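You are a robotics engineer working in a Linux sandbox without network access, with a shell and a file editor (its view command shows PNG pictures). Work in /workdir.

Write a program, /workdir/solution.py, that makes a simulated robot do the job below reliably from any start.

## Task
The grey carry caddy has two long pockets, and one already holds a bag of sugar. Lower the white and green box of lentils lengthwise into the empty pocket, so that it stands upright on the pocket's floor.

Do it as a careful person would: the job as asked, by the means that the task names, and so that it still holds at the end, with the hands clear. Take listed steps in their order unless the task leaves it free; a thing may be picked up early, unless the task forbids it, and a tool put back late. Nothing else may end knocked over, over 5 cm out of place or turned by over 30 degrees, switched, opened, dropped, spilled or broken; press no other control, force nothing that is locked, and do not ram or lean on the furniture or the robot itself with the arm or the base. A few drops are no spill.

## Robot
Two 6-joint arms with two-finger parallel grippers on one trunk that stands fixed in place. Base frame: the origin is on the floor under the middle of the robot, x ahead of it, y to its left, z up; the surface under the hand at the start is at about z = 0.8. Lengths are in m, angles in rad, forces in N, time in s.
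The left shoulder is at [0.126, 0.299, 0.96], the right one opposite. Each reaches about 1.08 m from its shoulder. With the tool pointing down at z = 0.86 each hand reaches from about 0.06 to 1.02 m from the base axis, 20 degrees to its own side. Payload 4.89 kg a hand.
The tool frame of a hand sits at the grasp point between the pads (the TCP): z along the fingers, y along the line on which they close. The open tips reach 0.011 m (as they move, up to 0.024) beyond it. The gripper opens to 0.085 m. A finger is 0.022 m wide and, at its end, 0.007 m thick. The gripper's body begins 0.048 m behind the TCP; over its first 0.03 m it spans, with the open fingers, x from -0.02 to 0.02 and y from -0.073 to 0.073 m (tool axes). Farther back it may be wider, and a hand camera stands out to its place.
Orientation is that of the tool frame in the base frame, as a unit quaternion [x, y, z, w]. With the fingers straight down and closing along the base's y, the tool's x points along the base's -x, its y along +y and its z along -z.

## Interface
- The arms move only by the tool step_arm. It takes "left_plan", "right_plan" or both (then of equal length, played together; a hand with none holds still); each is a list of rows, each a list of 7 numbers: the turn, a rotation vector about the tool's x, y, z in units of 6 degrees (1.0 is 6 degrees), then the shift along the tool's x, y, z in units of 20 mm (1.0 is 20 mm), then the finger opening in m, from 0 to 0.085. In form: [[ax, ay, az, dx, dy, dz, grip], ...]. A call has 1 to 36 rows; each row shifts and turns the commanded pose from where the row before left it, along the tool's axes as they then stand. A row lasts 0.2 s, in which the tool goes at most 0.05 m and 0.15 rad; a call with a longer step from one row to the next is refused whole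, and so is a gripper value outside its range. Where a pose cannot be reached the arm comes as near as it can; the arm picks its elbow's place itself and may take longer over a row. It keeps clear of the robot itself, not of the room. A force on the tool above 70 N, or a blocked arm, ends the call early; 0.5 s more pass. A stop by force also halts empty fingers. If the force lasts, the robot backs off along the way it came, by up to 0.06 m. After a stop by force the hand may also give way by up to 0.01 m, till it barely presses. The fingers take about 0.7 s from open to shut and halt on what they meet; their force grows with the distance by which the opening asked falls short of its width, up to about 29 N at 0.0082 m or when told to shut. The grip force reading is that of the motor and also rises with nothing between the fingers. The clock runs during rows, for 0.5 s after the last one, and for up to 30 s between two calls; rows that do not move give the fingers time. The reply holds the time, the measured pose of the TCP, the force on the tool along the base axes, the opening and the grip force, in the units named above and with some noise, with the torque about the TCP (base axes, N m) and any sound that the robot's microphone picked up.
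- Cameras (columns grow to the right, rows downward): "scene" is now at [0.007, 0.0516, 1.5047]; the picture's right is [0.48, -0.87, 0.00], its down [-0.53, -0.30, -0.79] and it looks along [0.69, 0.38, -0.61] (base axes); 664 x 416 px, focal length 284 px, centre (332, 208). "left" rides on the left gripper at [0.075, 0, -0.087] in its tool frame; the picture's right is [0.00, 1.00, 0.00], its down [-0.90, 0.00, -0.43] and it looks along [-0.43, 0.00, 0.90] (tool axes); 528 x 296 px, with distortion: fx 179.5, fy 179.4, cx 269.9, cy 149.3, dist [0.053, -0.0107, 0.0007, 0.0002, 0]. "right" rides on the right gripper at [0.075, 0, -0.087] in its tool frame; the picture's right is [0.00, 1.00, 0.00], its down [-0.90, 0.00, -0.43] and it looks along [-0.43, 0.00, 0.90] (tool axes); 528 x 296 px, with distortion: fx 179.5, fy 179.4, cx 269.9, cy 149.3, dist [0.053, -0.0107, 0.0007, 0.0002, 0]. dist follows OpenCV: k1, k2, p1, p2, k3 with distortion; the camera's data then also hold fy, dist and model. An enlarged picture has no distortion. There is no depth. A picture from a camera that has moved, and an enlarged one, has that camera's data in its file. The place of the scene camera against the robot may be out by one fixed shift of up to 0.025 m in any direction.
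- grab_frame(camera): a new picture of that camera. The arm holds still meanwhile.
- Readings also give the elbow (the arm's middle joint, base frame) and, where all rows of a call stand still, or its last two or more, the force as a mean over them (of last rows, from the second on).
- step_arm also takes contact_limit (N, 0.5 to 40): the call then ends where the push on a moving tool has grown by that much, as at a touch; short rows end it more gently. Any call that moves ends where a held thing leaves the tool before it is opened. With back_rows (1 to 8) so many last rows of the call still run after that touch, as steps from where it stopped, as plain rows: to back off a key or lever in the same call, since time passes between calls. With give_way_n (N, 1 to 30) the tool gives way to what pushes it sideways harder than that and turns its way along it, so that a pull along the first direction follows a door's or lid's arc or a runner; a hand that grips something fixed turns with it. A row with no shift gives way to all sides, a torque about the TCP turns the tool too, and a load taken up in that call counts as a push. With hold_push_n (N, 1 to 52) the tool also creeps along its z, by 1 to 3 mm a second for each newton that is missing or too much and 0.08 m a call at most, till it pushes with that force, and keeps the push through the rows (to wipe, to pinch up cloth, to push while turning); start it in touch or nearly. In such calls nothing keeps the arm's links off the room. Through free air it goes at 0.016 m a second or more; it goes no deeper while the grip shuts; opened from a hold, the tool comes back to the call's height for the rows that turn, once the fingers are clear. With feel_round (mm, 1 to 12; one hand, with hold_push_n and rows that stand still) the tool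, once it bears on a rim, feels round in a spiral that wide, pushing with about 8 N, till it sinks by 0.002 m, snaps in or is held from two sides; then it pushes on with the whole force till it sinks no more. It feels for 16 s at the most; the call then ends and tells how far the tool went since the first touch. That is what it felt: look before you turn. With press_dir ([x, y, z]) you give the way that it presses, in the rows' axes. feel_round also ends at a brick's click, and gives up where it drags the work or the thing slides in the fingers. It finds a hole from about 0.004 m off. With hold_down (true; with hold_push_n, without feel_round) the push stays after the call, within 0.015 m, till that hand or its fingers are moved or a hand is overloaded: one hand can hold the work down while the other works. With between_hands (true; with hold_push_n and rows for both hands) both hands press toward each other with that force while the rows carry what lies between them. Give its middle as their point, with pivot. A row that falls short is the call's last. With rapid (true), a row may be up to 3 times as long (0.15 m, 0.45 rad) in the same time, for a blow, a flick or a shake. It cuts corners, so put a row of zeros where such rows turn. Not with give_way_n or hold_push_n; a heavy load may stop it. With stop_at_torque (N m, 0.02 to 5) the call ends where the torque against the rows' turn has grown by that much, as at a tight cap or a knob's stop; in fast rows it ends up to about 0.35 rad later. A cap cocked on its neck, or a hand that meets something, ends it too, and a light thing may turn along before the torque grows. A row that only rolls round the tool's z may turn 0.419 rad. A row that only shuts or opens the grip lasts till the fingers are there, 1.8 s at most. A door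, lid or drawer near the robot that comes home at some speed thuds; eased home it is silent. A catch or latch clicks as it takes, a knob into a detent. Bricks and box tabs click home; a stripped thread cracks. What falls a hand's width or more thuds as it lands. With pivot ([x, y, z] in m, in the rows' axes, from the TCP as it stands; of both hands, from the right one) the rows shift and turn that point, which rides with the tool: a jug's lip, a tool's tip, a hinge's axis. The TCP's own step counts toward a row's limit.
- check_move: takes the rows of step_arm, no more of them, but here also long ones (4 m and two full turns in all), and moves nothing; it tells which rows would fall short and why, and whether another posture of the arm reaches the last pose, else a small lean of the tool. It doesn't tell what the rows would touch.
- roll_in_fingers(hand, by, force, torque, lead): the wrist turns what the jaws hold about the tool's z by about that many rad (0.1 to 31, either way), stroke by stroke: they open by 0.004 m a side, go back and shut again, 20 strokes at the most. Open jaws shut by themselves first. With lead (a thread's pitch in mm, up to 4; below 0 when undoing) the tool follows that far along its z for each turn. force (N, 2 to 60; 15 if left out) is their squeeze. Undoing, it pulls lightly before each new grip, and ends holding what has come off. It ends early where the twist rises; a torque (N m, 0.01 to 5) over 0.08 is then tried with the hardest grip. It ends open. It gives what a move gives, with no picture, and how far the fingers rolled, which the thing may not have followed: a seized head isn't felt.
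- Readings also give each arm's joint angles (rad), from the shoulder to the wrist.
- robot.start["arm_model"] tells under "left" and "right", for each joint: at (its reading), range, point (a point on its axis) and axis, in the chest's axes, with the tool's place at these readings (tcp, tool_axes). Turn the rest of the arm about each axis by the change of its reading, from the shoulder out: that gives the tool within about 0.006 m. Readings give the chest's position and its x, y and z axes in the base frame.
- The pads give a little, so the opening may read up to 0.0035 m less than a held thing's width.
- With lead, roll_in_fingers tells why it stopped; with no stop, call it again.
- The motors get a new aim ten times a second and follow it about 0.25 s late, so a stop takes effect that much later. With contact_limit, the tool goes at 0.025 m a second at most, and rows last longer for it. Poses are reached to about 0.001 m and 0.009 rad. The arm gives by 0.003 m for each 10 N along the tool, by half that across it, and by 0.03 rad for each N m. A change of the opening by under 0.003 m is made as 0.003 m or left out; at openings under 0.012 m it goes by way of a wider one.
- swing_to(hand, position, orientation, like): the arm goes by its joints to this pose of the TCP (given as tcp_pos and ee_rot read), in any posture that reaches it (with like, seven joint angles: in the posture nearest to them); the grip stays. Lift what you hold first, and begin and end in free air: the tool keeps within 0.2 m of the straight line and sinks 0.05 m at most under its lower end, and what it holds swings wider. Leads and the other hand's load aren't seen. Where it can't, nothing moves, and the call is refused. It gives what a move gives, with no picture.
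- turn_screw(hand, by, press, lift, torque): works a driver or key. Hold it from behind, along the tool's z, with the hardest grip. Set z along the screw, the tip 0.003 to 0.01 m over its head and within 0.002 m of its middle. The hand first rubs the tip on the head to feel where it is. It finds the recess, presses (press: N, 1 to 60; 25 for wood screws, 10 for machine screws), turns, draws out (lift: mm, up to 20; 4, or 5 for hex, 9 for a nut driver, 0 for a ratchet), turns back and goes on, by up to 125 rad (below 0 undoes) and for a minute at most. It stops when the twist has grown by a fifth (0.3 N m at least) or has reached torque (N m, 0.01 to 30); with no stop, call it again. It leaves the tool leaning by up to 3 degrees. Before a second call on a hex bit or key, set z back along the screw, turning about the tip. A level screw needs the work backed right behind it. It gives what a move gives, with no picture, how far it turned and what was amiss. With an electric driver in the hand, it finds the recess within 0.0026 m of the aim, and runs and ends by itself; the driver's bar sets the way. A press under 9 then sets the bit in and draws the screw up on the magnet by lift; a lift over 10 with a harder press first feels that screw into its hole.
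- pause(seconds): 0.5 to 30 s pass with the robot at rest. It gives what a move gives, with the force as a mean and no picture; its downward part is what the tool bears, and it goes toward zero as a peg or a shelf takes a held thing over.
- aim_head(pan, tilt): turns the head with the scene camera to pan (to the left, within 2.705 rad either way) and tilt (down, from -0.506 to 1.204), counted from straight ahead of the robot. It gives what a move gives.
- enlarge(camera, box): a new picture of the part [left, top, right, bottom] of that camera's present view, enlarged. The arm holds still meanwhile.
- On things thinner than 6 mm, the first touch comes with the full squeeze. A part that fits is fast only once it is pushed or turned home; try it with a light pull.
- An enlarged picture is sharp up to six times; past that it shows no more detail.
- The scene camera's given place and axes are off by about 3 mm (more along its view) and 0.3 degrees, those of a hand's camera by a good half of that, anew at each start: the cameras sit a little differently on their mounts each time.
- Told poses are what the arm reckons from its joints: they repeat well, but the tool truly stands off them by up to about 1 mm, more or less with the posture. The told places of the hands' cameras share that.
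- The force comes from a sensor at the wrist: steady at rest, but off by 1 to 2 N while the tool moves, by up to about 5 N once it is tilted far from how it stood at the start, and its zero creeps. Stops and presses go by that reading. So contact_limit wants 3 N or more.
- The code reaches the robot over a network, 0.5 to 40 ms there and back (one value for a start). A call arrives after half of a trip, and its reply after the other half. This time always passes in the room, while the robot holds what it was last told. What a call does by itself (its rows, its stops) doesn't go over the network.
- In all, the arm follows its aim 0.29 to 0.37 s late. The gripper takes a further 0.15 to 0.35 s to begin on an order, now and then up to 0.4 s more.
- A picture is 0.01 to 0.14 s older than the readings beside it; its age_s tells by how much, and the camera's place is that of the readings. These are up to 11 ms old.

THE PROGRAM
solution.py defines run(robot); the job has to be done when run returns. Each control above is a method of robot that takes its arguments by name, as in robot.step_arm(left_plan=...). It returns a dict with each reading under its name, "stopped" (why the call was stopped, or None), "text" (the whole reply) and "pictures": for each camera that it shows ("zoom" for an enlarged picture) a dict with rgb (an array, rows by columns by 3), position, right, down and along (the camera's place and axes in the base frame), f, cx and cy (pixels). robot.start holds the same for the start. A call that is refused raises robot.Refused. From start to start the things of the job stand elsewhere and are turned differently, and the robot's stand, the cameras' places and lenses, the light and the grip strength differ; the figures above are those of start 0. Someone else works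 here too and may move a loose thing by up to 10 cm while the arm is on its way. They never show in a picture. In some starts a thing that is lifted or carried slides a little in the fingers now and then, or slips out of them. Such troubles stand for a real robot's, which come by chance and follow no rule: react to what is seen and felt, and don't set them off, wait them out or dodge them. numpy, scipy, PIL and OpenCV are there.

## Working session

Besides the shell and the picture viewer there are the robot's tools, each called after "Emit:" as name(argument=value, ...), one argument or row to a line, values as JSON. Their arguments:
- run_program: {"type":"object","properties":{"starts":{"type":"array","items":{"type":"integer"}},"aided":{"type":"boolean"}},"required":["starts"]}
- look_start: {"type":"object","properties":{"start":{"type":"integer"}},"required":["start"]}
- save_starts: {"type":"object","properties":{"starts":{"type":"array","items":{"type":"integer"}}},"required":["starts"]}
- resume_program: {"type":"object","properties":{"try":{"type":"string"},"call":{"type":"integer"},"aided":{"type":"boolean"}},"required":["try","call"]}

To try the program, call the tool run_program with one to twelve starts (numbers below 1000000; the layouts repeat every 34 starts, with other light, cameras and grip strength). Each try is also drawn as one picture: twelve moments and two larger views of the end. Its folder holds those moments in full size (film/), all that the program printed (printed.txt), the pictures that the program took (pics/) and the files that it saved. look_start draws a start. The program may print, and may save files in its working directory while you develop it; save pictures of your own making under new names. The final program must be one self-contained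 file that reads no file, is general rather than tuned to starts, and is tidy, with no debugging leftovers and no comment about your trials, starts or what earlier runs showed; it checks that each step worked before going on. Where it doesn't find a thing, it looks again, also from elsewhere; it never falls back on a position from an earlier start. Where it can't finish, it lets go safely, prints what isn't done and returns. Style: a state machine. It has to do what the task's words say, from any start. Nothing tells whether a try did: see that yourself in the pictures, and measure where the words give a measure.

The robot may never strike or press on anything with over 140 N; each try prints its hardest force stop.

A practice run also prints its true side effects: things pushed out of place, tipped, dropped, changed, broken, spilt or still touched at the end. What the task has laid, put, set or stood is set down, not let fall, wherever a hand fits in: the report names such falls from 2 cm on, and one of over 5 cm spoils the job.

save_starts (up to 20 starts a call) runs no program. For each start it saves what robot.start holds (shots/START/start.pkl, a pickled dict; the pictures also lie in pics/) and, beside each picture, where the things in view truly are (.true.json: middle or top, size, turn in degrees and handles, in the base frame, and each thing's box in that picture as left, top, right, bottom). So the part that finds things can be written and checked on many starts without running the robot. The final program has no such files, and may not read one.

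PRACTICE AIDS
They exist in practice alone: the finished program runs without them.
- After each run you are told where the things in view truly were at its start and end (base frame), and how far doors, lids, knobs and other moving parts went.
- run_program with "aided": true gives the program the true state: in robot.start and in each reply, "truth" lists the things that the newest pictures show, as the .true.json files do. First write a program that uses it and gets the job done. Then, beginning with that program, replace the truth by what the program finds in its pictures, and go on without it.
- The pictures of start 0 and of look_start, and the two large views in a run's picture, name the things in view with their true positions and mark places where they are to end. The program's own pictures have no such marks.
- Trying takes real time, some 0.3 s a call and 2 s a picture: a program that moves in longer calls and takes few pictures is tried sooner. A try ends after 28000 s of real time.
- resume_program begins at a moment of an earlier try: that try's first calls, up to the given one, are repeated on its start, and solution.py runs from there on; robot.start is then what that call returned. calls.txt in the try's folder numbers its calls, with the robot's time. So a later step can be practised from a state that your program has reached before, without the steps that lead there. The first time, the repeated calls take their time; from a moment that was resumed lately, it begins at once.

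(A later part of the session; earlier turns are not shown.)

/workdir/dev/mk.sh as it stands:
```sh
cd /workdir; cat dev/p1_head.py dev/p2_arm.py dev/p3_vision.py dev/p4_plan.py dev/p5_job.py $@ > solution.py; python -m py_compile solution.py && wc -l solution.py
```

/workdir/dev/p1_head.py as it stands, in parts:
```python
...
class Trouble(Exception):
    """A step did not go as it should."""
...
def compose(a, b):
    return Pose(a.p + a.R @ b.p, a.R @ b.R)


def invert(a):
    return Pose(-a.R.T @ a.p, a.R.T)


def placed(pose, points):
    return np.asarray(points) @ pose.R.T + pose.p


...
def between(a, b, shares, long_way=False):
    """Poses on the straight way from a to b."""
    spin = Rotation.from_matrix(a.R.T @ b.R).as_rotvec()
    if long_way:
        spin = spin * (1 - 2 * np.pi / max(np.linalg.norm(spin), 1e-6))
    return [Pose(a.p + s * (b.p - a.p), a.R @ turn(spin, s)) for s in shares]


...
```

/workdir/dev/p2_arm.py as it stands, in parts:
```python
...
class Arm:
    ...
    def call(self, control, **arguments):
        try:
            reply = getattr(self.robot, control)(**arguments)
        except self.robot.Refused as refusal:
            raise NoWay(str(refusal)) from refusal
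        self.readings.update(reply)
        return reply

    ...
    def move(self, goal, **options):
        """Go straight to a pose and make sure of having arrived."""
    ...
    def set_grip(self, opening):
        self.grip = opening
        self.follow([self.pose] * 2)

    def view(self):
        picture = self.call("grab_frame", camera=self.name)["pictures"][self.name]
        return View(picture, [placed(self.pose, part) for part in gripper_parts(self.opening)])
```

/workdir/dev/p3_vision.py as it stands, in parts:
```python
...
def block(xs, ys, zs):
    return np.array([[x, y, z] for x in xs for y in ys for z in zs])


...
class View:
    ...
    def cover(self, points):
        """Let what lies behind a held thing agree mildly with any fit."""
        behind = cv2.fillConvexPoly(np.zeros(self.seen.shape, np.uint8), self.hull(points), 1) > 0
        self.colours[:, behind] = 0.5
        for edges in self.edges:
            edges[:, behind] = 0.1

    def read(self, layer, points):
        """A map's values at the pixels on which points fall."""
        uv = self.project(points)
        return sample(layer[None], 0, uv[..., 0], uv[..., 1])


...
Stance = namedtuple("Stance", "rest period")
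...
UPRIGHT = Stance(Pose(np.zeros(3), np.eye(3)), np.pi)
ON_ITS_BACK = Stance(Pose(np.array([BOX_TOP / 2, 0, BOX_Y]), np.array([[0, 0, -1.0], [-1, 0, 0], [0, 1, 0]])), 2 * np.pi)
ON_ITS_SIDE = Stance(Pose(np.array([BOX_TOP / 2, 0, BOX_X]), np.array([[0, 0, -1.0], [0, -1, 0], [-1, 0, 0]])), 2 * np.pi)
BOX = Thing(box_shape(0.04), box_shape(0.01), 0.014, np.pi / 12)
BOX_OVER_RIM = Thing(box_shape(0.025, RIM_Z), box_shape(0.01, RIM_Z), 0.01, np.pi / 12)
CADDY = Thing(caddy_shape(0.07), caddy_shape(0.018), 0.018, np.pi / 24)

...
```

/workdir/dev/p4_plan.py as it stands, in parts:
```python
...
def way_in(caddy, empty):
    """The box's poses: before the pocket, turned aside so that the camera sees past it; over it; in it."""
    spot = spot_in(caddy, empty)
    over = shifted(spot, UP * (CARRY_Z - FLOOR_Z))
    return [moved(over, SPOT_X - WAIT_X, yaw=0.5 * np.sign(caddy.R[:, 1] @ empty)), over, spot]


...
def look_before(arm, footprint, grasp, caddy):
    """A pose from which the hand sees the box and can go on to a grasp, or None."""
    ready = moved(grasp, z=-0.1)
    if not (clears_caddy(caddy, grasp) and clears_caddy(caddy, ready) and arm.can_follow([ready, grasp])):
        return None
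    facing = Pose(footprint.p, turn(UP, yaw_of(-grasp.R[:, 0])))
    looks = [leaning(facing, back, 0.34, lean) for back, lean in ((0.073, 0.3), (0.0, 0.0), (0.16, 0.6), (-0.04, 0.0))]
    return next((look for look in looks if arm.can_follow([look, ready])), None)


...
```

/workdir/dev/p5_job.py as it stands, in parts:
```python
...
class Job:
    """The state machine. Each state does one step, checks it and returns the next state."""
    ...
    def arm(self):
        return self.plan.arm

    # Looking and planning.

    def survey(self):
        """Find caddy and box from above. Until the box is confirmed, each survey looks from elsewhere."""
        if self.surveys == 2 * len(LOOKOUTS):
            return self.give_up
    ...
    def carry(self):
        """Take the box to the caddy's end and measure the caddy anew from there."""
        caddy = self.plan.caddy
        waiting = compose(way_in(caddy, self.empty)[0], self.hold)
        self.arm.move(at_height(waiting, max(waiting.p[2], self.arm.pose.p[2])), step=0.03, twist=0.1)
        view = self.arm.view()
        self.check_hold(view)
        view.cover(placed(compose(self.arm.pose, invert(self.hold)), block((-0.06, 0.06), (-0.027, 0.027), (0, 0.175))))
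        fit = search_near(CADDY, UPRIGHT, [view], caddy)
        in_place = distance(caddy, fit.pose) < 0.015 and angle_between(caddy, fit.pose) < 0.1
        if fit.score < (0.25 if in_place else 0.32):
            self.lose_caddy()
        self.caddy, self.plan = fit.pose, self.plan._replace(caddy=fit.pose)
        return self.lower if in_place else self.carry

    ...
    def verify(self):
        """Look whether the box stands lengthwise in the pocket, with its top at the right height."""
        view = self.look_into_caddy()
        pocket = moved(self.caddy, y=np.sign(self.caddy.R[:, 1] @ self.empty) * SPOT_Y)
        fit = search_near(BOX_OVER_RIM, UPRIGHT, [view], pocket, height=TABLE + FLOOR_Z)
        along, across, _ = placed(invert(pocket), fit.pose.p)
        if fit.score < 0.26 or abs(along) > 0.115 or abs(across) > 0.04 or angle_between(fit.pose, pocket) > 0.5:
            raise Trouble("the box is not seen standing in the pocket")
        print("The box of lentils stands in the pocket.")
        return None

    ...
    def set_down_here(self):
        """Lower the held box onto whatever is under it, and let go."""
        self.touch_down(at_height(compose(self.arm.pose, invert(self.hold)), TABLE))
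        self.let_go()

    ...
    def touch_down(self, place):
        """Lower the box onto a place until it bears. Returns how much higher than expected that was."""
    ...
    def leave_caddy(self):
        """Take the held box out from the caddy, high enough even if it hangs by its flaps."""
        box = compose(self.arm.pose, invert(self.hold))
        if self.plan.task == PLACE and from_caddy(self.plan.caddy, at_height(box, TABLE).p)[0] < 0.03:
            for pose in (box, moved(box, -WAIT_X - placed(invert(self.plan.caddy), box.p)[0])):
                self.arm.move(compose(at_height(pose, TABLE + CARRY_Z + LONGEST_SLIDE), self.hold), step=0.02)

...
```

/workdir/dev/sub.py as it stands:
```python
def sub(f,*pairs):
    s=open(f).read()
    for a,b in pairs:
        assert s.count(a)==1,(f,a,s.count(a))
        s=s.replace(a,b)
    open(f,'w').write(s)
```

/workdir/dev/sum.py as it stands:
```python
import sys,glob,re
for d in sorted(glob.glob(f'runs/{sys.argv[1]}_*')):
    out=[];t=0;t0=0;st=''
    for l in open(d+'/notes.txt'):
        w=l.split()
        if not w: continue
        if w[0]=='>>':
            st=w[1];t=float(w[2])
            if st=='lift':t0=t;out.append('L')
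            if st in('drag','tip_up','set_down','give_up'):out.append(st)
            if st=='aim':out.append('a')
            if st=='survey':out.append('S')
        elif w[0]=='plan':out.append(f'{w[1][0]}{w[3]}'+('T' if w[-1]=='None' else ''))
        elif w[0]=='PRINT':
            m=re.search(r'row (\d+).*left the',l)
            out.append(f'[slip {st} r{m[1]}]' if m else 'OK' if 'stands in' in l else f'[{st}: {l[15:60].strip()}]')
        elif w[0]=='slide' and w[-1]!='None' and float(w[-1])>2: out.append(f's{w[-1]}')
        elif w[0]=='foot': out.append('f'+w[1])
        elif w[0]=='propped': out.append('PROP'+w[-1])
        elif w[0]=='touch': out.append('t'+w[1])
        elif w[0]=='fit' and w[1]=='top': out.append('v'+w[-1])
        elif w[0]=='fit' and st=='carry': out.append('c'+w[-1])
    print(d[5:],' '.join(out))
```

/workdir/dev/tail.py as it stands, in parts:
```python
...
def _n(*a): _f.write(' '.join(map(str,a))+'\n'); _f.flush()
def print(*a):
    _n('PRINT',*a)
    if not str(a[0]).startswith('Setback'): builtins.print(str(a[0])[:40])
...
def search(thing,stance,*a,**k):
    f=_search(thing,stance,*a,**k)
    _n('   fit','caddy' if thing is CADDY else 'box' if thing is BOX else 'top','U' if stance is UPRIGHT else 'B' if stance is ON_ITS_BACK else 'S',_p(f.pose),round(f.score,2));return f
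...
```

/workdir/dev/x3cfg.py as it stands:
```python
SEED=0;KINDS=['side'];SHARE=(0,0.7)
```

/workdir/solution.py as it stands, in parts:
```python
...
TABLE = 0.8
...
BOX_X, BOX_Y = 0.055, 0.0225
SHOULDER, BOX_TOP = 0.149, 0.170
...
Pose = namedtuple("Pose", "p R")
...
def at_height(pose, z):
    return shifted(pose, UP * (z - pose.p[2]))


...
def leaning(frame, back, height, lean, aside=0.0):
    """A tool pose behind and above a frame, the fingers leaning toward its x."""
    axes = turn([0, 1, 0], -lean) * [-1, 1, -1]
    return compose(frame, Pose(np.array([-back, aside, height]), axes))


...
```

```bash
cd /workdir; python - <<'EOF'
import glob,re,collections
C=collections.Counter();lifts=0
for f in sorted(glob.glob('runs/0[12][1-9]*/notes.txt')):
    if not re.search(r'/(011|013|015|016|017|027|024|025|026|021|019|020)_',f): continue
    st='';prev=''
    L=open(f).read().split('\n')
    for i,l in enumerate(L):
        if l.startswith('>>'):
            st=l.split()[1];k=0
            lifts+=st=='lift'
        if l.strip().startswith('slide'): k+=1
        m=re.search(r'stopped stopped in row (\d+).*held thing left',l)
        if m and st not in('drag','grasp'): C[st,k]+=1;print(f[5:-10],st,k,m[1],end=' | ')
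print();print(lifts,C)
EOF
```

```text
011_start15 lift 0 6 | 011_start15 carry 0 15 | 011_start4 carry 0 9 | 011_start4 lift 0 7 | 011_start4 leave_caddy 0 8 | 011_start4 lift 0 10 | 011_start4 lift 0 6 | 013_start18 carry 0 9 | 013_start18 lift 0 6 | 013_start18 lift 0 10 | 013_start4 lift 0 10 | 015_start113 carry 0 11 | 015_start131 lift 0 9 | 015_start57 lift 0 10 | 016_start141 lift 0 6 | 016_start143 carry 0 13 | 016_start144 lower 1 2 | 016_start145 carry 0 13 | 016_start147 lift 0 8 | 017_start143 leave_caddy 0 17 | 021_start4 lift 0 10 | 024_start4 carry 0 7 | 024_start4 carry 0 7 | 024_start6 lift 0 10 | 024_start6 lift 0 8 | 024_start6 lift 0 6 | 024_start6 lower 1 2 | 026_start8 carry 0 5 | 026_start8 lift 0 6 | 027_start160 lift 0 9 | 027_start160 lower 1 4 | 
112 Counter({('lift', 0): 17, ('carry', 0): 9, ('lower', 1): 3, ('leave_caddy', 0): 2})
```

```bash
cd /workdir; cat > dev/x7.py <<'EOF'

# ---- dev harness: let the box fall on its way over the rim
_lower=Job.lower;_done=[]
def _l(self):
    if _done: return _lower(self)
    _done.append(1)
    rng=np.random.default_rng(int(abs(self.caddy.p[0]*1e5+self.footprint.p[1]*1e5))+SEED)
    s=rng.uniform(*SHARE)
    _,over,spot=way_in(self.plan.caddy,self.empty)
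    self.arm.move(between(self.arm.pose,compose(over,self.hold),[s])[0],step=.02)
    self.arm.set_grip(.06);self.arm.call('pause',seconds=1.0);self.arm.view()
    t=[t for t in self.arm.readings['truth'] if t['name']=='lentils box']
    if t: _n('foot',f"share={s:.2f},at={placed(invert(self.plan.caddy),t[0]['centre']).round(3).tolist()},tilt={t[0]['tilt']}".replace(' ',''))
    raise Trouble('dropped')
Job.lower=_l
MOST_SETBACKS=5
EOF
echo "SEED=0;SHARE=(0.2,0.85)" > dev/x3cfg.py; sh dev/mk.sh dev/tail.py dev/x3cfg.py dev/x7.py
```

```text
1251 solution.py
```

Emit:
run_program(
  starts=[0,1,3,8,12,14,16,19],
  aided=true,
)

```text
start 0: the program ran to its end; ended at 149 s after 71 calls; force stops 0; side effects: none; picture: runs/028_start0/film.png
truly, at the start (base frame, m): lentils box middle [0.404, 0.346, 0.885], turned 99.0 degrees; bag of sugar middle [0.432, 0.7, 0.873], turned -90.0 degrees; carry caddy middle [0.49, 0.7, 0.905], turned -90.0 degrees; sponge middle [0.65, 0.47, 0.816]; cutlery drawer middle [0.561, 0.35, 0.685], slid to 0.0 (shut 0.0, open 0.33); trivet middle [0.735, 0.34, 0.809], turned -90.0 degrees; steel pan lid middle [0.76, 0.668, 0.817], turned -90.0 degrees; tumbler middle [0.68, -0.065, 0.846], turned -90.0 degrees
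truly, at the end (base frame, m): lentils box middle [0.563, 0.61, 0.889], turned 89.0 degrees; sponge middle [0.65, 0.47, 0.816]
truly, parts that move: cutlery drawer slides from 0 (shut) to 330 (open) mm: 0 at the start, 0 to 0 on the way, 0 at the end; small plate knob turns from 0 (shut) to -250 (open) degrees: -0 at the start, -0 to -0 on the way, -0 at the end
The box of lentils stands in the pocket.

start 1: the program ran to its end; ended at 142 s after 63 calls; force stops 0; side effects: lentil box tipped; lentil box was dropped, not set down; picture: runs/028_start1/film.png
truly, at the start (base frame, m): lentils box middle [0.578, -0.189, 0.885], turned 36.0 degrees; cereal bowl middle [0.644, -0.459, 0.834], turned -135.0 degrees; tumbler middle [0.506, -0.527, 0.846], turned -135.0 degrees; trivet middle [0.831, -0.279, 0.809], turned -135.0 degrees; kitchen timer dial middle [0.594, -0.622, 0.848], turned to 0.0 degrees (shut 0.0, open 355.0); lid middle [0.764, -0.622, 0.859], turned -45.0 degrees; kitchen timer middle [0.594, -0.622, 0.817], turned -135.0 degrees; bag of sugar middle [0.871, 0.19, 0.873], turned -135.0 degrees; food box middle [0.764, -0.622, 0.83], turned -45.0 degrees; sponge middle [0.863, -0.127, 0.816]; cutlery drawer middle [0.715, -0.149, 0.685], slid to 0.0 (shut 0.0, open 0.33); carry caddy middle [0.912, 0.149, 0.905], turned -135.0 degrees; pasta bowl middle [0.976, -0.467, 0.822], turned -135.0 degrees
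truly, at the end (base frame, m): lentils box middle [0.969, 0.083, 0.861], turned -81.0 degrees; caddy top [0.953, 0.107, 0.804], turned -135.0 degrees; sponge middle [0.863, -0.127, 0.816]
truly, parts that move: kitchen timer dial turns from 0 (shut) to 355 (open) degrees: 0 at the start, 0 to 0 on the way, 0 at the end; cutlery drawer slides from 0 (shut) to 330 (open) mm: 0 at the start, 0 to 0 on the way, 0 at the end; small plate knob turns from 0 (shut) to -250 (open) degrees: -0 at the start, -0 to -0 on the way, -0 at the end
Not done: the box of lentils is not stan

start 3: the program ran to its end; ended at 147 s after 61 calls; force stops 0; side effects: lentil box tipped; lentil box was dropped, not set down; picture: runs/028_start3/film.png
truly, at the start (base frame, m): lentils box middle [0.485, -0.247, 0.885], turned -138.0 degrees; cereal bowl middle [0.644, -0.459, 0.834], turned -135.0 degrees; tumbler middle [0.506, -0.527, 0.846], turned -135.0 degrees; bag of sugar middle [0.871, 0.19, 0.873], turned -135.0 degrees; kitchen timer dial middle [0.594, -0.622, 0.848], turned to 0.0 degrees (shut 0.0, open 355.0); trivet middle [0.831, -0.279, 0.809], turned -135.0 degrees; carry caddy middle [0.912, 0.149, 0.905], turned -135.0 degrees; kitchen timer middle [0.594, -0.622, 0.817], turned -135.0 degrees; lid middle [0.764, -0.622, 0.859], turned -45.0 degrees
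truly, at the end (base frame, m): lentils box middle [0.978, 0.1, 0.861], turned -77.0 degrees; caddy top [0.953, 0.107, 0.804], turned -135.0 degrees; sponge middle [0.863, -0.127, 0.816]
truly, parts that move: kitchen timer dial turns from 0 (shut) to 355 (open) degrees: 0 at the start, 0 to 0 on the way, 0 at the end; cutlery drawer slides from 0 (shut) to 330 (open) mm: 0 at the start, 0 to 0 on the way, 0 at the end; small plate knob turns from 0 (shut) to -250 (open) degrees: -0 at the start, -0 to -0 on the way, -0 at the end
Not done: the box of lentils is not stan

start 8: the program ran to its end; ended at 162 s after 73 calls; force stops 0; side effects: lentil box tipped; lentil box was dropped, not set down; picture: runs/028_start8/film.png
truly, at the start (base frame, m): lentils box middle [0.455, -0.081, 0.885], turned -42.0 degrees; bag of sugar middle [0.835, 0.225, 0.873], turned -135.0 degrees; carry caddy middle [0.877, 0.184, 0.905], turned -135.0 degrees; cereal bowl middle [0.608, -0.424, 0.834], turned -135.0 degrees; trivet middle [0.795, -0.244, 0.809], turned -135.0 degrees; tumbler middle [0.47, -0.491, 0.846], turned -135.0 degrees; sponge middle [0.827, -0.092, 0.816]; cutlery drawer middle [0.679, -0.114, 0.685], slid to 0.0 (shut 0.0, open 0.33)
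truly, at the end (base frame, m): lentils box middle [0.92, 0.11, 0.861], turned -55.0 degrees; caddy top [0.918, 0.143, 0.804], turned -135.0 degrees; sponge middle [0.827, -0.092, 0.816]
truly, parts that move: cutlery drawer slides from 0 (shut) to 330 (open) mm: 0 at the start, 0 to 0 on the way, 0 at the end; small plate knob turns from 0 (shut) to -250 (open) degrees: -0 at the start, -0 to -0 on the way, -0 at the end
Not done: the box of lentils is not stan

start 12: the program ran to its end; ended at 170 s after 80 calls; force stops 0; side effects: none; picture: runs/028_start12/film.png
truly, at the start (base frame, m): lentils box middle [0.711, 0.048, 0.885], turned -1.0 degrees; bag of sugar middle [0.871, 0.261, 0.873], turned -135.0 degrees; carry caddy middle [0.912, 0.219, 0.905], turned -135.0 degrees; cereal bowl middle [0.644, -0.389, 0.834], turned -135.0 degrees; trivet middle [0.831, -0.208, 0.809], turned -135.0 degrees; sponge middle [0.863, -0.056, 0.816]; cutlery drawer middle [0.715, -0.078, 0.685], slid to 0.0 (shut 0.0, open 0.33); tumbler middle [0.506, -0.456, 0.846], turned -135.0 degrees
truly, at the end (base frame, m): lentils box middle [0.9, 0.108, 0.889], turned 45.0 degrees; sponge middle [0.863, -0.056, 0.816]
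truly, parts that move: cutlery drawer slides from 0 (shut) to 330 (open) mm: 0 at the start, 0 to 0 on the way, 0 at the end; small plate knob turns from 0 (shut) to -250 (open) degrees: -0 at the start, -0 to -0 on the way, -0 at the end; kitchen timer dial turns from 0 (shut) to 355 (open) degrees: 0 at the start, 0 to 0 on the way, 0 at the end
The box of lentils stands in the pocket.

start 14: the program ran to its end; ended at 144 s after 69 calls; force stops 0; side effects: none; picture: runs/028_start14/film.png
truly, at the start (base frame, m): lentils box middle [0.479, -0.364, 0.885], turned -25.0 degrees; cereal bowl middle [0.644, -0.459, 0.834], turned -135.0 degrees; lid middle [0.764, -0.622, 0.859], turned -45.0 degrees; tumbler middle [0.506, -0.527, 0.846], turned -135.0 degrees; kitchen timer dial middle [0.594, -0.622, 0.848], turned to 0.0 degrees (shut 0.0, open 355.0); food box middle [0.764, -0.622, 0.83], turned -45.0 degrees; trivet middle [0.831, -0.279, 0.809], turned -135.0 degrees; kitchen timer middle [0.594, -0.622, 0.817], turned -135.0 degrees; pasta bowl middle [0.976, -0.467, 0.822], turned -135.0 degrees; serving spoon middle [0.877, -0.587, 0.811], turned -45.0 degrees; bag of sugar middle [0.871, 0.19, 0.873], turned -135.0 degrees; sponge middle [0.863, -0.127, 0.816]; spoon rest middle [0.732, -0.753, 0.814], turned -45.0 degrees; carry caddy middle [0.912, 0.149, 0.905], turned -135.0 degrees; cutlery drawer middle [0.715, -0.149, 0.685], slid to 0.0 (shut 0.0, open 0.33)
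truly, at the end (base frame, m): lentils box middle [0.896, 0.036, 0.889], turned 45.0 degrees; sponge middle [0.863, -0.127, 0.816]
truly, parts that move: kitchen timer dial turns from 0 (shut) to 355 (open) degrees: 0 at the start, 0 to 0 on the way, 0 at the end; cutlery drawer slides from 0 (shut) to 330 (open) mm: 0 at the start, 0 to 0 on the way, 0 at the end; small plate knob turns from 0 (shut) to -250 (open) degrees: -0 at the start, -0 to -0 on the way, -0 at the end
The box of lentils stands in the pocket.

start 16: the program ran to its end; ended at 140 s after 62 calls; force stops 0; side effects: lentil box tipped; lentil box was dropped, not set down; picture: runs/028_start16/film.png
truly, at the start (base frame, m): lentils box middle [0.607, -0.288, 0.885], turned 142.0 degrees; cereal bowl middle [0.643, -0.46, 0.834], turned -135.0 degrees; bag of sugar middle [0.871, 0.19, 0.873], turned -135.0 degrees; tumbler middle [0.506, -0.527, 0.846], turned -135.0 degrees; carry caddy middle [0.912, 0.148, 0.905], turned -135.0 degrees; trivet middle [0.831, -0.279, 0.809], turned -135.0 degrees
truly, at the end (base frame, m): lentils box middle [0.939, 0.059, 0.861], turned 127.0 degrees; caddy top [0.954, 0.107, 0.804], turned -135.0 degrees; sponge middle [0.863, -0.127, 0.816]
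truly, parts that move: cutlery drawer slides from 0 (shut) to 330 (open) mm: 0 at the start, 0 to 0 on the way, 0 at the end; kitchen timer dial turns from 0 (shut) to 355 (open) degrees: 0 at the start, 0 to 0 on the way, 0 at the end; small plate knob turns from 0 (shut) to -250 (open) degrees: -0 at the start, -0 to -0 on the way, -0 at the end
Not done: the box of lentils is not stan

start 19: the program ran to its end; ended at 157 s after 77 calls; force stops 0; side effects: lentil box tipped; lentil box was dropped, not set down; picture: runs/028_start19/film.png
truly, at the start (base frame, m): lentils box middle [0.564, -0.259, 0.885], turned 126.0 degrees; cereal bowl middle [0.644, -0.459, 0.834], turned -135.0 degrees; tumbler middle [0.506, -0.527, 0.846], turned -135.0 degrees; bag of sugar middle [0.871, 0.19, 0.873], turned -135.0 degrees; kitchen timer dial middle [0.594, -0.622, 0.848], turned to 0.0 degrees (shut 0.0, open 355.0); carry caddy middle [0.912, 0.149, 0.905], turned -135.0 degrees; kitchen timer middle [0.594, -0.622, 0.817], turned -135.0 degrees; trivet middle [0.831, -0.279, 0.809], turned -135.0 degrees
truly, at the end (base frame, m): lentils box middle [0.946, 0.076, 0.861], turned 128.0 degrees; sponge middle [0.863, -0.127, 0.816]
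truly, parts that move: kitchen timer dial turns from 0 (shut) to 355 (open) degrees: 0 at the start, 0 to 0 on the way, 0 at the end; cutlery drawer slides from 0 (shut) to 330 (open) mm: 0 at the start, 0 to 0 on the way, 0 at the end; small plate knob turns from 0 (shut) to -250 (open) degrees: -0 at the start, -0 to -0 on the way, -0 at the end
Not done: the box of lentils is not stan
```

```bash
cd /workdir; python dev/sum.py 028 | cut -c1-420
```

```text
028_start0 S l50 a L c0.38 fshare=0.28,at=[-0.348,0.054,0.024],tilt=90 [carry: dropped.] S l40T a tip_up S l40 a L c0.43 t-0.0 v0.47 OK
028_start1 S r50 a L c0.37 fshare=0.79,at=[0.001,-0.083,0.061],tilt=90 [carry: dropped.] S r50 v0.26 [verify: the box is not seen standing in the pocket.] S r50 v0.25 [verify: the box is not seen standing in the pocket.] S r50 v0.25 [verify: the box is not seen standing in the pocket.] S r50 v0.26 [verify: the box is not seen standing in the pocket.] S r50 v0.25 [verify: the box is not seen standing in the pocket.] g
028_start12 S l50 a L c0.42 fshare=0.38,at=[-0.338,-0.044,0.057],tilt=90 [carry: dropped.] S l30T a [approach: the left hand fell short of [ 0.583 -0.126  0] S r40T a L set_down t1.8 r50 a L c0.41 t0.3 v0.38 OK
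028_start14 S r30 a L c0.4 fshare=0.54,at=[-0.345,-0.061,0.057],tilt=90 [carry: dropped.] S r30T a L set_down t-0.3 r50 a L c0.33 t0.8 v0.35 OK
028_start16 S r50 a L c0.41 fshare=0.57,at=[-0.047,-0.083,0.061],tilt=90 [carry: dropped.] S r50 v0.24 [verify: the box is not seen standing in the pocket.] S r50 v0.25 [verify: the box is not seen standing in the pocket.] S r50 v0.24 [verify: the box is not seen standing in the pocket.] S r50 v0.24 [verify: the box is not seen standing in the pocket.] S r50 v0.24 [verify: the box is not seen standing in the pocket.]
028_start19 S r50 a L [lift: the box has slid out of its grasp.] set_down t50.4 r50 a r50 a L c0.4 fshare=0.77,at=[-0.03,-0.077,0.061],tilt=90 [carry: dropped.] S r50 v0.27 [verify: the box is not seen standing in the pocket.] S r50 v0.27 [verify: the box is not seen standing in the pocket.] S r50 v0.26 [verify: the box is not seen standing in the pocket.] S r50 v0.27 [verify: the box is not seen standing in the pock
028_start3 S r50 a L c0.4 fshare=0.80,at=[0.012,-0.08,0.061],tilt=90 [carry: dropped.] S r50 v0.26 [verify: the box is not seen standing in the pocket.] S r50 v0.25 [verify: the box is not seen standing in the pocket.] S r50 v0.25 [verify: the box is not seen standing in the pocket.] S r50 v0.25 [verify: the box is not seen standing in the pocket.] S r50 v0.25 [verify: the box is not seen standing in the pocket.] giv
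028_start8 S l50 a L [slip lift r7] S l50 a L s2.9 c0.42 fshare=0.75,at=[-0.025,-0.076,0.061],tilt=90 [carry: dropped.] S l50 v0.27 [verify: the box is not seen standing in the pocket.] S l50 v0.29 [verify: the box is not seen standing in the pocket.] S l50 v0.27 [verify: the box is not seen standing in the pocket.] S l50 v0.28 [verify: the box is not seen standing in the pocket.] give_up [give_up: the box of lentils
```

```bash
cd /workdir; cat > /tmp/e1.py <<'EOF'
import sys
sys.path.insert(0,'dev')
from sub import sub
sub('dev/p3_vision.py',
("""ON_ITS_BACK = Stance(Pose(np.array([BOX_TOP / 2, 0, BOX_Y]), np.array([[0, 0, -1.0], [-1, 0, 0], [0, 1, 0]])), 2 * np.pi)
ON_ITS_SIDE = Stance(Pose(np.array([BOX_TOP / 2, 0, BOX_X]), np.array([[0, 0, -1.0], [0, -1, 0], [-1, 0, 0]])), 2 * np.pi)
""","""ON_ITS_BACK = Stance(Pose(np.array([BOX_TOP / 2, 0, BOX_Y]),
                          np.array([[0, 0, -1.0], [-1, 0, 0], [0, 1, 0]])), 2 * np.pi)
ON_ITS_SIDE = Stance(Pose(np.array([BOX_TOP / 2, 0, BOX_X]),
                          np.array([[0, 0, -1.0], [0, -1, 0], [-1, 0, 0]])), 2 * np.pi)
"""))
sub('dev/p4_plan.py',
("""    looks = [leaning(facing, back, 0.34, lean) for back, lean in ((0.073, 0.3), (0.0, 0.0), (0.16, 0.6), (-0.04, 0.0))]
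""","""    looks = [leaning(facing, back, 0.34, lean) for back, lean in ((0.073, 0.3), (0, 0), (0.16, 0.6), (-0.04, 0))]
"""))
sub('dev/p5_job.py',
("""        view.cover(placed(compose(self.arm.pose, invert(self.hold)), block((-0.06, 0.06), (-0.027, 0.027), (0, 0.175))))
""","""        view.cover(placed(self.held_box, block((-0.06, 0.06), (-0.027, 0.027), (0, 0.175))))
"""),
("""        return self.plan.arm

""","""        return self.plan.arm

    @property
    def held_box(self):
        return compose(self.arm.pose, invert(self.hold))

"""),
("self.touch_down(at_height(compose(self.arm.pose, invert(self.hold)), TABLE))","self.touch_down(at_height(self.held_box, TABLE))"),
("        box = compose(self.arm.pose, invert(self.hold))\n","        box = self.held_box\n"),
("fit.score < 0.26 or","fit.score < 0.28 or"))
EOF
python /tmp/e1.py; sh dev/mk.sh; cp solution.py dev/final_a.py; tail -20 solution.py
```

```text
1187 solution.py
            try:
                if self.is_holding() == holding:
                    step()
            except Trouble as trouble:
                print(f"Could not clear up: {trouble}.")


def run(robot):
    job = Job(robot)
    state = job.survey
    for _ in range(MOST_STEPS):
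        try:
            state = state()
        except Trouble as trouble:
            state = partial(job.recover, trouble)
        if state is None:
            return
        if job.setbacks > MOST_SETBACKS:
            break
    job.give_up()
```

Emit:
run_program(
  starts=[161,162,163,164,165,166,167,168,169,170,171,172],
)

```text
start 161: the program ran to its end; ended at 62 s after 30 calls; force stops 0; side effects: none; picture: runs/029_start161/film.png
truly, at the start (base frame, m): lentils box middle [0.525, 0.03, 0.885], turned -133.0 degrees; bag of sugar middle [0.432, 0.7, 0.873], turned -90.0 degrees; carry caddy middle [0.49, 0.7, 0.905], turned -90.0 degrees; tumbler middle [0.68, -0.065, 0.846], turned -90.0 degrees; cereal bowl middle [0.73, 0.08, 0.834], turned -90.0 degrees; sponge middle [0.65, 0.47, 0.816]; kitchen timer dial middle [0.81, -0.07, 0.848], turned to 0.0 degrees (shut 0.0, open 355.0)
truly, at the end (base frame, m): lentils box middle [0.558, 0.611, 0.889], turned -89.0 degrees; sponge middle [0.65, 0.47, 0.816]
truly, parts that move: kitchen timer dial turns from 0 (shut) to 355 (open) degrees: 0 at the start, 0 to 0 on the way, 0 at the end; cutlery drawer slides from 0 (shut) to 330 (open) mm: 0 at the start, 0 to 0 on the way, 0 at the end; small plate knob turns from 0 (shut) to -250 (open) degrees: -0 at the start, -0 to -0 on the way, -0 at the end
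The box of lentils stands in the pocket.

start 162: the program ran to its end; ended at 63 s after 31 calls; force stops 0; side effects: none; picture: runs/029_start162/film.png
truly, at the start (base frame, m): lentils box middle [0.552, -0.196, 0.885], turned 165.0 degrees; cereal bowl middle [0.679, -0.424, 0.834], turned -135.0 degrees; tumbler middle [0.541, -0.491, 0.846], turned -135.0 degrees; kitchen timer dial middle [0.629, -0.587, 0.848], turned to 0.0 degrees (shut 0.0, open 355.0); trivet middle [0.866, -0.244, 0.809], turned -135.0 degrees; kitchen timer middle [0.629, -0.587, 0.817], turned -135.0 degrees; lid middle [0.799, -0.587, 0.859], turned -45.0 degrees; food box middle [0.799, -0.587, 0.83], turned -45.0 degrees
truly, at the end (base frame, m): lentils box middle [0.931, 0.068, 0.889], turned -135.0 degrees; sponge middle [0.898, -0.092, 0.816]
truly, parts that move: kitchen timer dial turns from 0 (shut) to 355 (open) degrees: 0 at the start, 0 to 0 on the way, 0 at the end; cutlery drawer slides from 0 (shut) to 330 (open) mm: 0 at the start, 0 to 0 on the way, 0 at the end; small plate knob turns from 0 (shut) to -250 (open) degrees: -0 at the start, -0 to -0 on the way, -0 at the end
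The box of lentils stands in the pocket.

start 163: the program ran to its end; ended at 68 s after 31 calls; force stops 0; side effects: none; picture: runs/029_start163/film.png
truly, at the start (base frame, m): lentils box middle [0.555, -0.134, 0.885], turned -111.0 degrees; bag of sugar middle [0.835, 0.225, 0.873], turned -135.0 degrees; carry caddy middle [0.877, 0.184, 0.905], turned -135.0 degrees; cereal bowl middle [0.608, -0.424, 0.834], turned -135.0 degrees; trivet middle [0.795, -0.244, 0.809], turned -135.0 degrees; tumbler middle [0.47, -0.491, 0.846], turned -135.0 degrees; sponge middle [0.827, -0.092, 0.816]
truly, at the end (base frame, m): lentils box middle [0.866, 0.075, 0.889], turned -135.0 degrees; caddy top [0.918, 0.142, 0.804], turned -135.0 degrees; sponge middle [0.827, -0.092, 0.816]
truly, parts that move: cutlery drawer slides from 0 (shut) to 330 (open) mm: 0 at the start, 0 to 0 on the way, 0 at the end; kitchen timer dial turns from 0 (shut) to 355 (open) degrees: 0 at the start, 0 to 0 on the way, 0 at the end; small plate knob turns from 0 (shut) to -250 (open) degrees: -0 at the start, -0 to -0 on the way, -0 at the end
The box of lentils stands in the pocket.

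start 164: the program ran to its end; ended at 176 s after 79 calls; force stops 0; side effects: none; picture: runs/029_start164/film.png
truly, at the start (base frame, m): lentils box middle [0.378, 0.363, 0.885], turned 156.0 degrees; tumbler middle [0.68, -0.065, 0.846], turned -90.0 degrees; cereal bowl middle [0.73, 0.08, 0.834], turned -90.0 degrees; bag of sugar middle [0.431, 0.7, 0.873], turned -90.0 degrees; carry caddy middle [0.49, 0.7, 0.905], turned -90.0 degrees; kitchen timer dial middle [0.81, -0.07, 0.848], turned to 0.0 degrees (shut 0.0, open 355.0); kitchen timer middle [0.81, -0.07, 0.817], turned -90.0 degrees; lid middle [0.93, 0.05, 0.859], turned 0.0 degrees; sponge middle [0.65, 0.47, 0.816]; trivet middle [0.735, 0.34, 0.809], turned -90.0 degrees; food box middle [0.93, 0.05, 0.83], turned 0.0 degrees
truly, at the end (base frame, m): lentils box middle [0.562, 0.613, 0.889], turned 90.0 degrees; sponge middle [0.65, 0.47, 0.816]
truly, parts that move: kitchen timer dial turns from 0 (shut) to 355 (open) degrees: 0 at the start, 0 to 0 on the way, 0 at the end; cutlery drawer slides from 0 (shut) to 330 (open) mm: 0 at the start, 0 to 0 on the way, 0 at the end; small plate knob turns from 0 (shut) to -250 (open) degrees: -0 at the start, -0 to -0 on the way, -0 at the end
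Setback: stopped in row 8 (left hand): the held thing left the tool; the commanded pose is now the measured one.
Setback: stopped in row 7 (left hand): the held thing left the tool; the commanded pose is now the measured one.
Setback: stopped in row 9 (left hand): the held thing left the tool; the commanded pose is now the measured one.
The box of lentils stands in the pocket.

start 165: the program ran to its end; ended at 62 s after 31 calls; force stops 0; side effects: none; picture: runs/029_start165/film.png
truly, at the start (base frame, m): lentils box middle [0.682, -0.102, 0.885], turned -133.0 degrees; cereal bowl middle [0.679, -0.424, 0.834], turned -135.0 degrees; trivet middle [0.866, -0.244, 0.809], turned -135.0 degrees; bag of sugar middle [0.906, 0.225, 0.873], turned -135.0 degrees; sponge middle [0.898, -0.092, 0.816]; carry caddy middle [0.947, 0.184, 0.905], turned -135.0 degrees; cutlery drawer middle [0.75, -0.113, 0.685], slid to 0.0 (shut 0.0, open 0.33); tumbler middle [0.541, -0.491, 0.846], turned -135.0 degrees; kitchen timer dial middle [0.629, -0.587, 0.848], turned to 0.0 degrees (shut 0.0, open 355.0); kitchen timer middle [0.629, -0.587, 0.817], turned -135.0 degrees; lid middle [0.799, -0.587, 0.859], turned -45.0 degrees
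truly, at the end (base frame, m): lentils box middle [0.93, 0.074, 0.889], turned -134.0 degrees; sponge middle [0.898, -0.092, 0.816]
truly, parts that move: cutlery drawer slides from 0 (shut) to 330 (open) mm: 0 at the start, 0 to 0 on the way, 0 at the end; kitchen timer dial turns from 0 (shut) to 355 (open) degrees: 0 at the start, 0 to 0 on the way, 0 at the end; small plate knob turns from 0 (shut) to -250 (open) degrees: -0 at the start, -0 to -0 on the way, -0 at the end
The box of lentils stands in the pocket.

start 166: the program ran to its end; ended at 65 s after 31 calls; force stops 0; side effects: none; picture: runs/029_start166/film.png
truly, at the start (base frame, m): lentils box middle [0.444, 0.396, 0.885], turned 157.0 degrees; bag of sugar middle [0.432, 0.7, 0.873], turned -90.0 degrees; carry caddy middle [0.49, 0.7, 0.905], turned -90.0 degrees; sponge middle [0.65, 0.47, 0.816]; tumbler middle [0.68, -0.065, 0.846], turned -90.0 degrees; cereal bowl middle [0.73, 0.08, 0.834], turned -90.0 degrees; cutlery drawer middle [0.561, 0.35, 0.685], slid to 0.0 (shut 0.0, open 0.33); trivet middle [0.735, 0.34, 0.809], turned -90.0 degrees
truly, at the end (base frame, m): lentils box middle [0.558, 0.613, 0.889], turned 90.0 degrees; sponge middle [0.65, 0.47, 0.816]
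truly, parts that move: cutlery drawer slides from 0 (shut) to 330 (open) mm: 0 at the start, 0 to 0 on the way, 0 at the end; small plate knob turns from 0 (shut) to -250 (open) degrees: -0 at the start, -0 to -0 on the way, -0 at the end
The box of lentils stands in the pocket.

start 167: the program ran to its end; ended at 66 s after 30 calls; force stops 0; side effects: none; picture: runs/029_start167/film.png
truly, at the start (base frame, m): lentils box middle [0.453, -0.211, 0.885], turned 43.0 degrees; bag of sugar middle [0.835, 0.225, 0.873], turned -135.0 degrees; cereal bowl middle [0.608, -0.424, 0.834], turned -135.0 degrees; carry caddy middle [0.877, 0.184, 0.905], turned -135.0 degrees; tumbler middle [0.47, -0.491, 0.846], turned -135.0 degrees; trivet middle [0.795, -0.244, 0.809], turned -135.0 degrees; sponge middle [0.827, -0.092, 0.816]
truly, at the end (base frame, m): lentils box middle [0.866, 0.075, 0.889], turned -134.0 degrees; sponge middle [0.827, -0.092, 0.816]
truly, parts that move: cutlery drawer slides from 0 (shut) to 330 (open) mm: 0 at the start, 0 to 0 on the way, 0 at the end; kitchen timer dial turns from 0 (shut) to 355 (open) degrees: 0 at the start, 0 to 0 on the way, 0 at the end; small plate knob turns from 0 (shut) to -250 (open) degrees: -0 at the start, -0 to -0 on the way, -0 at the end
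The box of lentils stands in the pocket.

start 168: the program ran to its end; ended at 66 s after 30 calls; force stops 0; side effects: none; picture: runs/029_start168/film.png
truly, at the start (base frame, m): lentils box middle [0.446, -0.224, 0.885], turned -128.0 degrees; caddy top [0.918, 0.143, 0.804], turned -135.0 degrees; cereal bowl middle [0.608, -0.424, 0.834], turned -135.0 degrees; trivet middle [0.796, -0.244, 0.809], turned -135.0 degrees; bag of sugar middle [0.835, 0.225, 0.873], turned -135.0 degrees; tumbler middle [0.47, -0.491, 0.846], turned -135.0 degrees; sponge middle [0.827, -0.092, 0.816]; carry caddy middle [0.877, 0.184, 0.905], turned -135.0 degrees; kitchen timer dial middle [0.559, -0.587, 0.848], turned to 0.0 degrees (shut 0.0, open 355.0)
truly, at the end (base frame, m): lentils box middle [0.865, 0.075, 0.889], turned 46.0 degrees; sponge middle [0.827, -0.092, 0.816]
truly, parts that move: kitchen timer dial turns from 0 (shut) to 355 (open) degrees: 0 at the start, 0 to 0 on the way, 0 at the end; cutlery drawer slides from 0 (shut) to 330 (open) mm: 0 at the start, 0 to 0 on the way, 0 at the end; small plate knob turns from 0 (shut) to -250 (open) degrees: -0 at the start, -0 to -0 on the way, -0 at the end
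The box of lentils stands in the pocket.

start 169: the program ran to its end; ended at 179 s after 95 calls; force stops 0; side effects: none; picture: runs/029_start169/film.png
truly, at the start (base frame, m): lentils box middle [0.547, -0.05, 0.885], turned 15.0 degrees; bag of sugar middle [0.871, 0.19, 0.873], turned -135.0 degrees; cereal bowl middle [0.644, -0.459, 0.834], turned -135.0 degrees; trivet middle [0.831, -0.279, 0.809], turned -135.0 degrees; sponge middle [0.863, -0.127, 0.816]; cutlery drawer middle [0.715, -0.149, 0.685], slid to 0.0 (shut 0.0, open 0.33); carry caddy middle [0.912, 0.149, 0.905], turned -135.0 degrees
truly, at the end (base frame, m): lentils box middle [0.9, 0.032, 0.889], turned 44.0 degrees; sponge middle [0.863, -0.127, 0.816]
truly, parts that move: cutlery drawer slides from 0 (shut) to 330 (open) mm: 0 at the start, 0 to 0 on the way, 0 at the end; small plate knob turns from 0 (shut) to -250 (open) degrees: -0 at the start, -0 to -0 on the way, -0 at the end
Setback: the box met something above the pocket's floor.
Setback: the box met something above the pocket's floor.
Setback: the box met something above the pocket's floor.
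Setback: the box has slid too far in the fingers.
The box of lentils stands in the pocket.

start 170: the program ran to its end; ended at 61 s after 31 calls; force stops 0; side effects: none; picture: runs/029_start170/film.png
truly, at the start (base frame, m): lentils box middle [0.404, 0.346, 0.885], turned 99.0 degrees; tumbler middle [0.68, -0.065, 0.846], turned -90.0 degrees; bag of sugar middle [0.431, 0.7, 0.873], turned -90.0 degrees; carry caddy middle [0.49, 0.7, 0.905], turned -90.0 degrees; cereal bowl middle [0.73, 0.08, 0.834], turned -90.0 degrees; sponge middle [0.65, 0.47, 0.816]; kitchen timer dial middle [0.81, -0.07, 0.848], turned to 0.0 degrees (shut 0.0, open 355.0); kitchen timer middle [0.81, -0.07, 0.817], turned -90.0 degrees; lid middle [0.93, 0.05, 0.859], turned 0.0 degrees; cutlery drawer middle [0.561, 0.35, 0.685], slid to 0.0 (shut 0.0, open 0.33); trivet middle [0.735, 0.34, 0.809], turned -90.0 degrees; food box middle [0.93, 0.05, 0.83], turned 0.0 degrees; steel pan lid middle [0.76, 0.668, 0.817], turned -90.0 degrees
truly, at the end (base frame, m): lentils box middle [0.559, 0.615, 0.889], turned 90.0 degrees; sponge middle [0.65, 0.47, 0.816]
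truly, parts that move: kitchen timer dial turns from 0 (shut) to 355 (open) degrees: 0 at the start, 0 to 0 on the way, 0 at the end; cutlery drawer slides from 0 (shut) to 330 (open) mm: 0 at the start, 0 to 0 on the way, 0 at the end; small plate knob turns from 0 (shut) to -250 (open) degrees: -0 at the start, -0 to -0 on the way, -0 at the end
The box of lentils stands in the pocket.

start 171: the program ran to its end; ended at 64 s after 34 calls; force stops 0; side effects: none; picture: runs/029_start171/film.png
truly, at the start (base frame, m): lentils box middle [0.578, -0.189, 0.885], turned 36.0 degrees; cereal bowl middle [0.643, -0.46, 0.834], turned -135.0 degrees; tumbler middle [0.506, -0.527, 0.846], turned -135.0 degrees; trivet middle [0.831, -0.279, 0.809], turned -135.0 degrees; bag of sugar middle [0.871, 0.19, 0.873], turned -135.0 degrees
truly, at the end (base frame, m): lentils box middle [0.901, 0.037, 0.889], turned 46.0 degrees; sponge middle [0.863, -0.127, 0.816]
truly, parts that move: cutlery drawer slides from 0 (shut) to 330 (open) mm: 0 at the start, 0 to 0 on the way, 0 at the end; kitchen timer dial turns from 0 (shut) to 355 (open) degrees: 0 at the start, 0 to 0 on the way, 0 at the end; small plate knob turns from 0 (shut) to -250 (open) degrees: -0 at the start, -0 to -0 on the way, -0 at the end
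The box of lentils stands in the pocket.

start 172: the program ran to its end; ended at 60 s after 31 calls; force stops 0; side effects: none; picture: runs/029_start172/film.png
truly, at the start (base frame, m): lentils box middle [0.726, 0.008, 0.885], turned -88.0 degrees; cereal bowl middle [0.679, -0.424, 0.834], turned -135.0 degrees; tumbler middle [0.541, -0.491, 0.846], turned -135.0 degrees; bag of sugar middle [0.906, 0.225, 0.873], turned -135.0 degrees; trivet middle [0.866, -0.244, 0.809], turned -135.0 degrees; cutlery drawer middle [0.75, -0.114, 0.685], slid to 0.0 (shut 0.0, open 0.33); carry caddy middle [0.948, 0.184, 0.905], turned -135.0 degrees
truly, at the end (base frame, m): lentils box middle [0.935, 0.069, 0.889], turned -135.0 degrees; sponge middle [0.898, -0.092, 0.816]
truly, parts that move: cutlery drawer slides from 0 (shut) to 330 (open) mm: 0 at the start, 0 to 0 on the way, 0 at the end; small plate knob turns from 0 (shut) to -250 (open) degrees: -0 at the start, -0 to -0 on the way, -0 at the end
The box of lentils stands in the pocket.
```

```bash
cd /workdir; ls runs/029_start169 runs/029_start169/pics | head -60 | tr '\n' ' '; cat runs/029_start169/calls.txt | tr '\n' ';' | cut -c1-2200
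```

```text
runs/029_start169: calls.txt film film.png pics printed.txt solution.py  runs/029_start169/pics: 000_left.json 000_left.png 000_right.json 000_right.png 000_scene.json 000_scene.png 006_left.json 006_left.png 007_right.json 007_right.png 011_right.json 011_right.png 014_right.json 014_right.png 016_right.json 016_right.png 020_right.json 020_right.png 022_right.json 022_right.png 025_right.json 025_right.png 027_right.json 027_right.png 035_right.json 035_right.png 041_right.json 041_right.png 043_right.json 043_right.png 056_right.json 056_right.png 062_right.json 062_right.png 064_right.json 064_right.png 072_right.json 072_right.png 077_right.json 077_right.png 093_right.json 093_right.png 095_right.json 095_right.png 097_right.json 097_right.png 101_right.json 101_right.png 103_right.json 103_right.png 106_right.json 1 1.2 s step_arm;2 3.8 s step_arm;3 5.3 s step_arm;4 7.5 s step_arm;5 7.5 s grab_frame;6 7.6 s grab_frame;7 16.1 s step_arm;8 18.9 s step_arm;9 18.9 s grab_frame;10 21.5 s step_arm;11 21.5 s grab_frame;12 23.7 s step_arm;13 23.8 s grab_frame;14 28.9 s step_arm;15 31.1 s step_arm;16 31.1 s grab_frame;17 33.8 s step_arm;18 33.8 s grab_frame;19 37.0 s step_arm;20 37.0 s grab_frame;21 40.4 s step_arm;22 40.4 s grab_frame;23 42.0 s step_arm;24 48.5 s step_arm;25 49.7 s pause;26 50.7 s step_arm;27 51.8 s pause;28 51.8 s grab_frame;29 55.4 s step_arm;30 58.4 s step_arm;31 60.6 s step_arm;32 60.6 s grab_frame;33 64.5 s step_arm;34 64.5 s grab_frame;35 66.1 s step_arm;36 71.2 s step_arm;37 72.3 s pause;38 74.5 s step_arm;39 75.7 s pause;40 76.8 s step_arm;41 77.9 s pause;42 78.9 s step_arm;43 80.0 s pause;44 80.0 s grab_frame;45 83.6 s step_arm;46 86.6 s step_arm;47 88.8 s step_arm;48 88.8 s grab_frame;49 92.6 s step_arm;50 92.6 s grab_frame;51 94.6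 s step_arm;52 101.0 s step_arm;53 102.1 s pause;54 103.1 s step_arm;55 104.3 s pause;56 104.3 s grab_frame;57 107.9 s step_arm;58 110.9 s step_arm;59 113.1 s step_arm;60 113.2 s grab_frame;61 114.8 s pause;62 118.2 s step_arm;63 119.5 s step_arm;64 128.0 s step_arm;65 129.1 s pause;66 130.1 s step_arm;67 131.2 s pause;68 132.7 s step_arm;69 134.7 s step_arm;70 136.3 s step_arm;71 138.0 s step_arm;72 139.8 s step_arm;73 139.8 s grab_frame;74 141.2 s step_arm;75 141.2 s grab_frame;76 143.4 s step_arm;77 143.4 s grab_frame;78 148.6 s step_arm;79 150.4 s step_arm;80 150.4 s grab_frame;81 153.1 s step_arm;82 153.2 s grab_frame;83 156.5 s step_arm;84 156.5 s grab_frame;85 160.0 s step_arm;86 160.0 s grab_frame;87 161.7 s step_arm;88 168.9 s step_arm;89 170.0 s pause;90 171.4 s step_arm;91 173.2 s step_arm;92 174.9 s step_arm;93 176.7 s step_arm;94 178.5 s step_arm;95 178.6 s grab_frame;
```

```bash
cd /workdir; python - <<'EOF'
import cv2,numpy as np,glob
fs=sorted(glob.glob('runs/029_start169/pics/0[2-7]*_right.png'))[:12]
ims=[]
for f in fs:
    im=cv2.imread(f);cv2.putText(im,f.split('/')[-1],(5,15),0,.5,(0,0,255),1);ims.append(im)
cv2.imwrite('pics/a.png',np.vstack([np.hstack(ims[i:i+3]) for i in range(0,12,3)]))
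EOF
```

```text
(no output)
```

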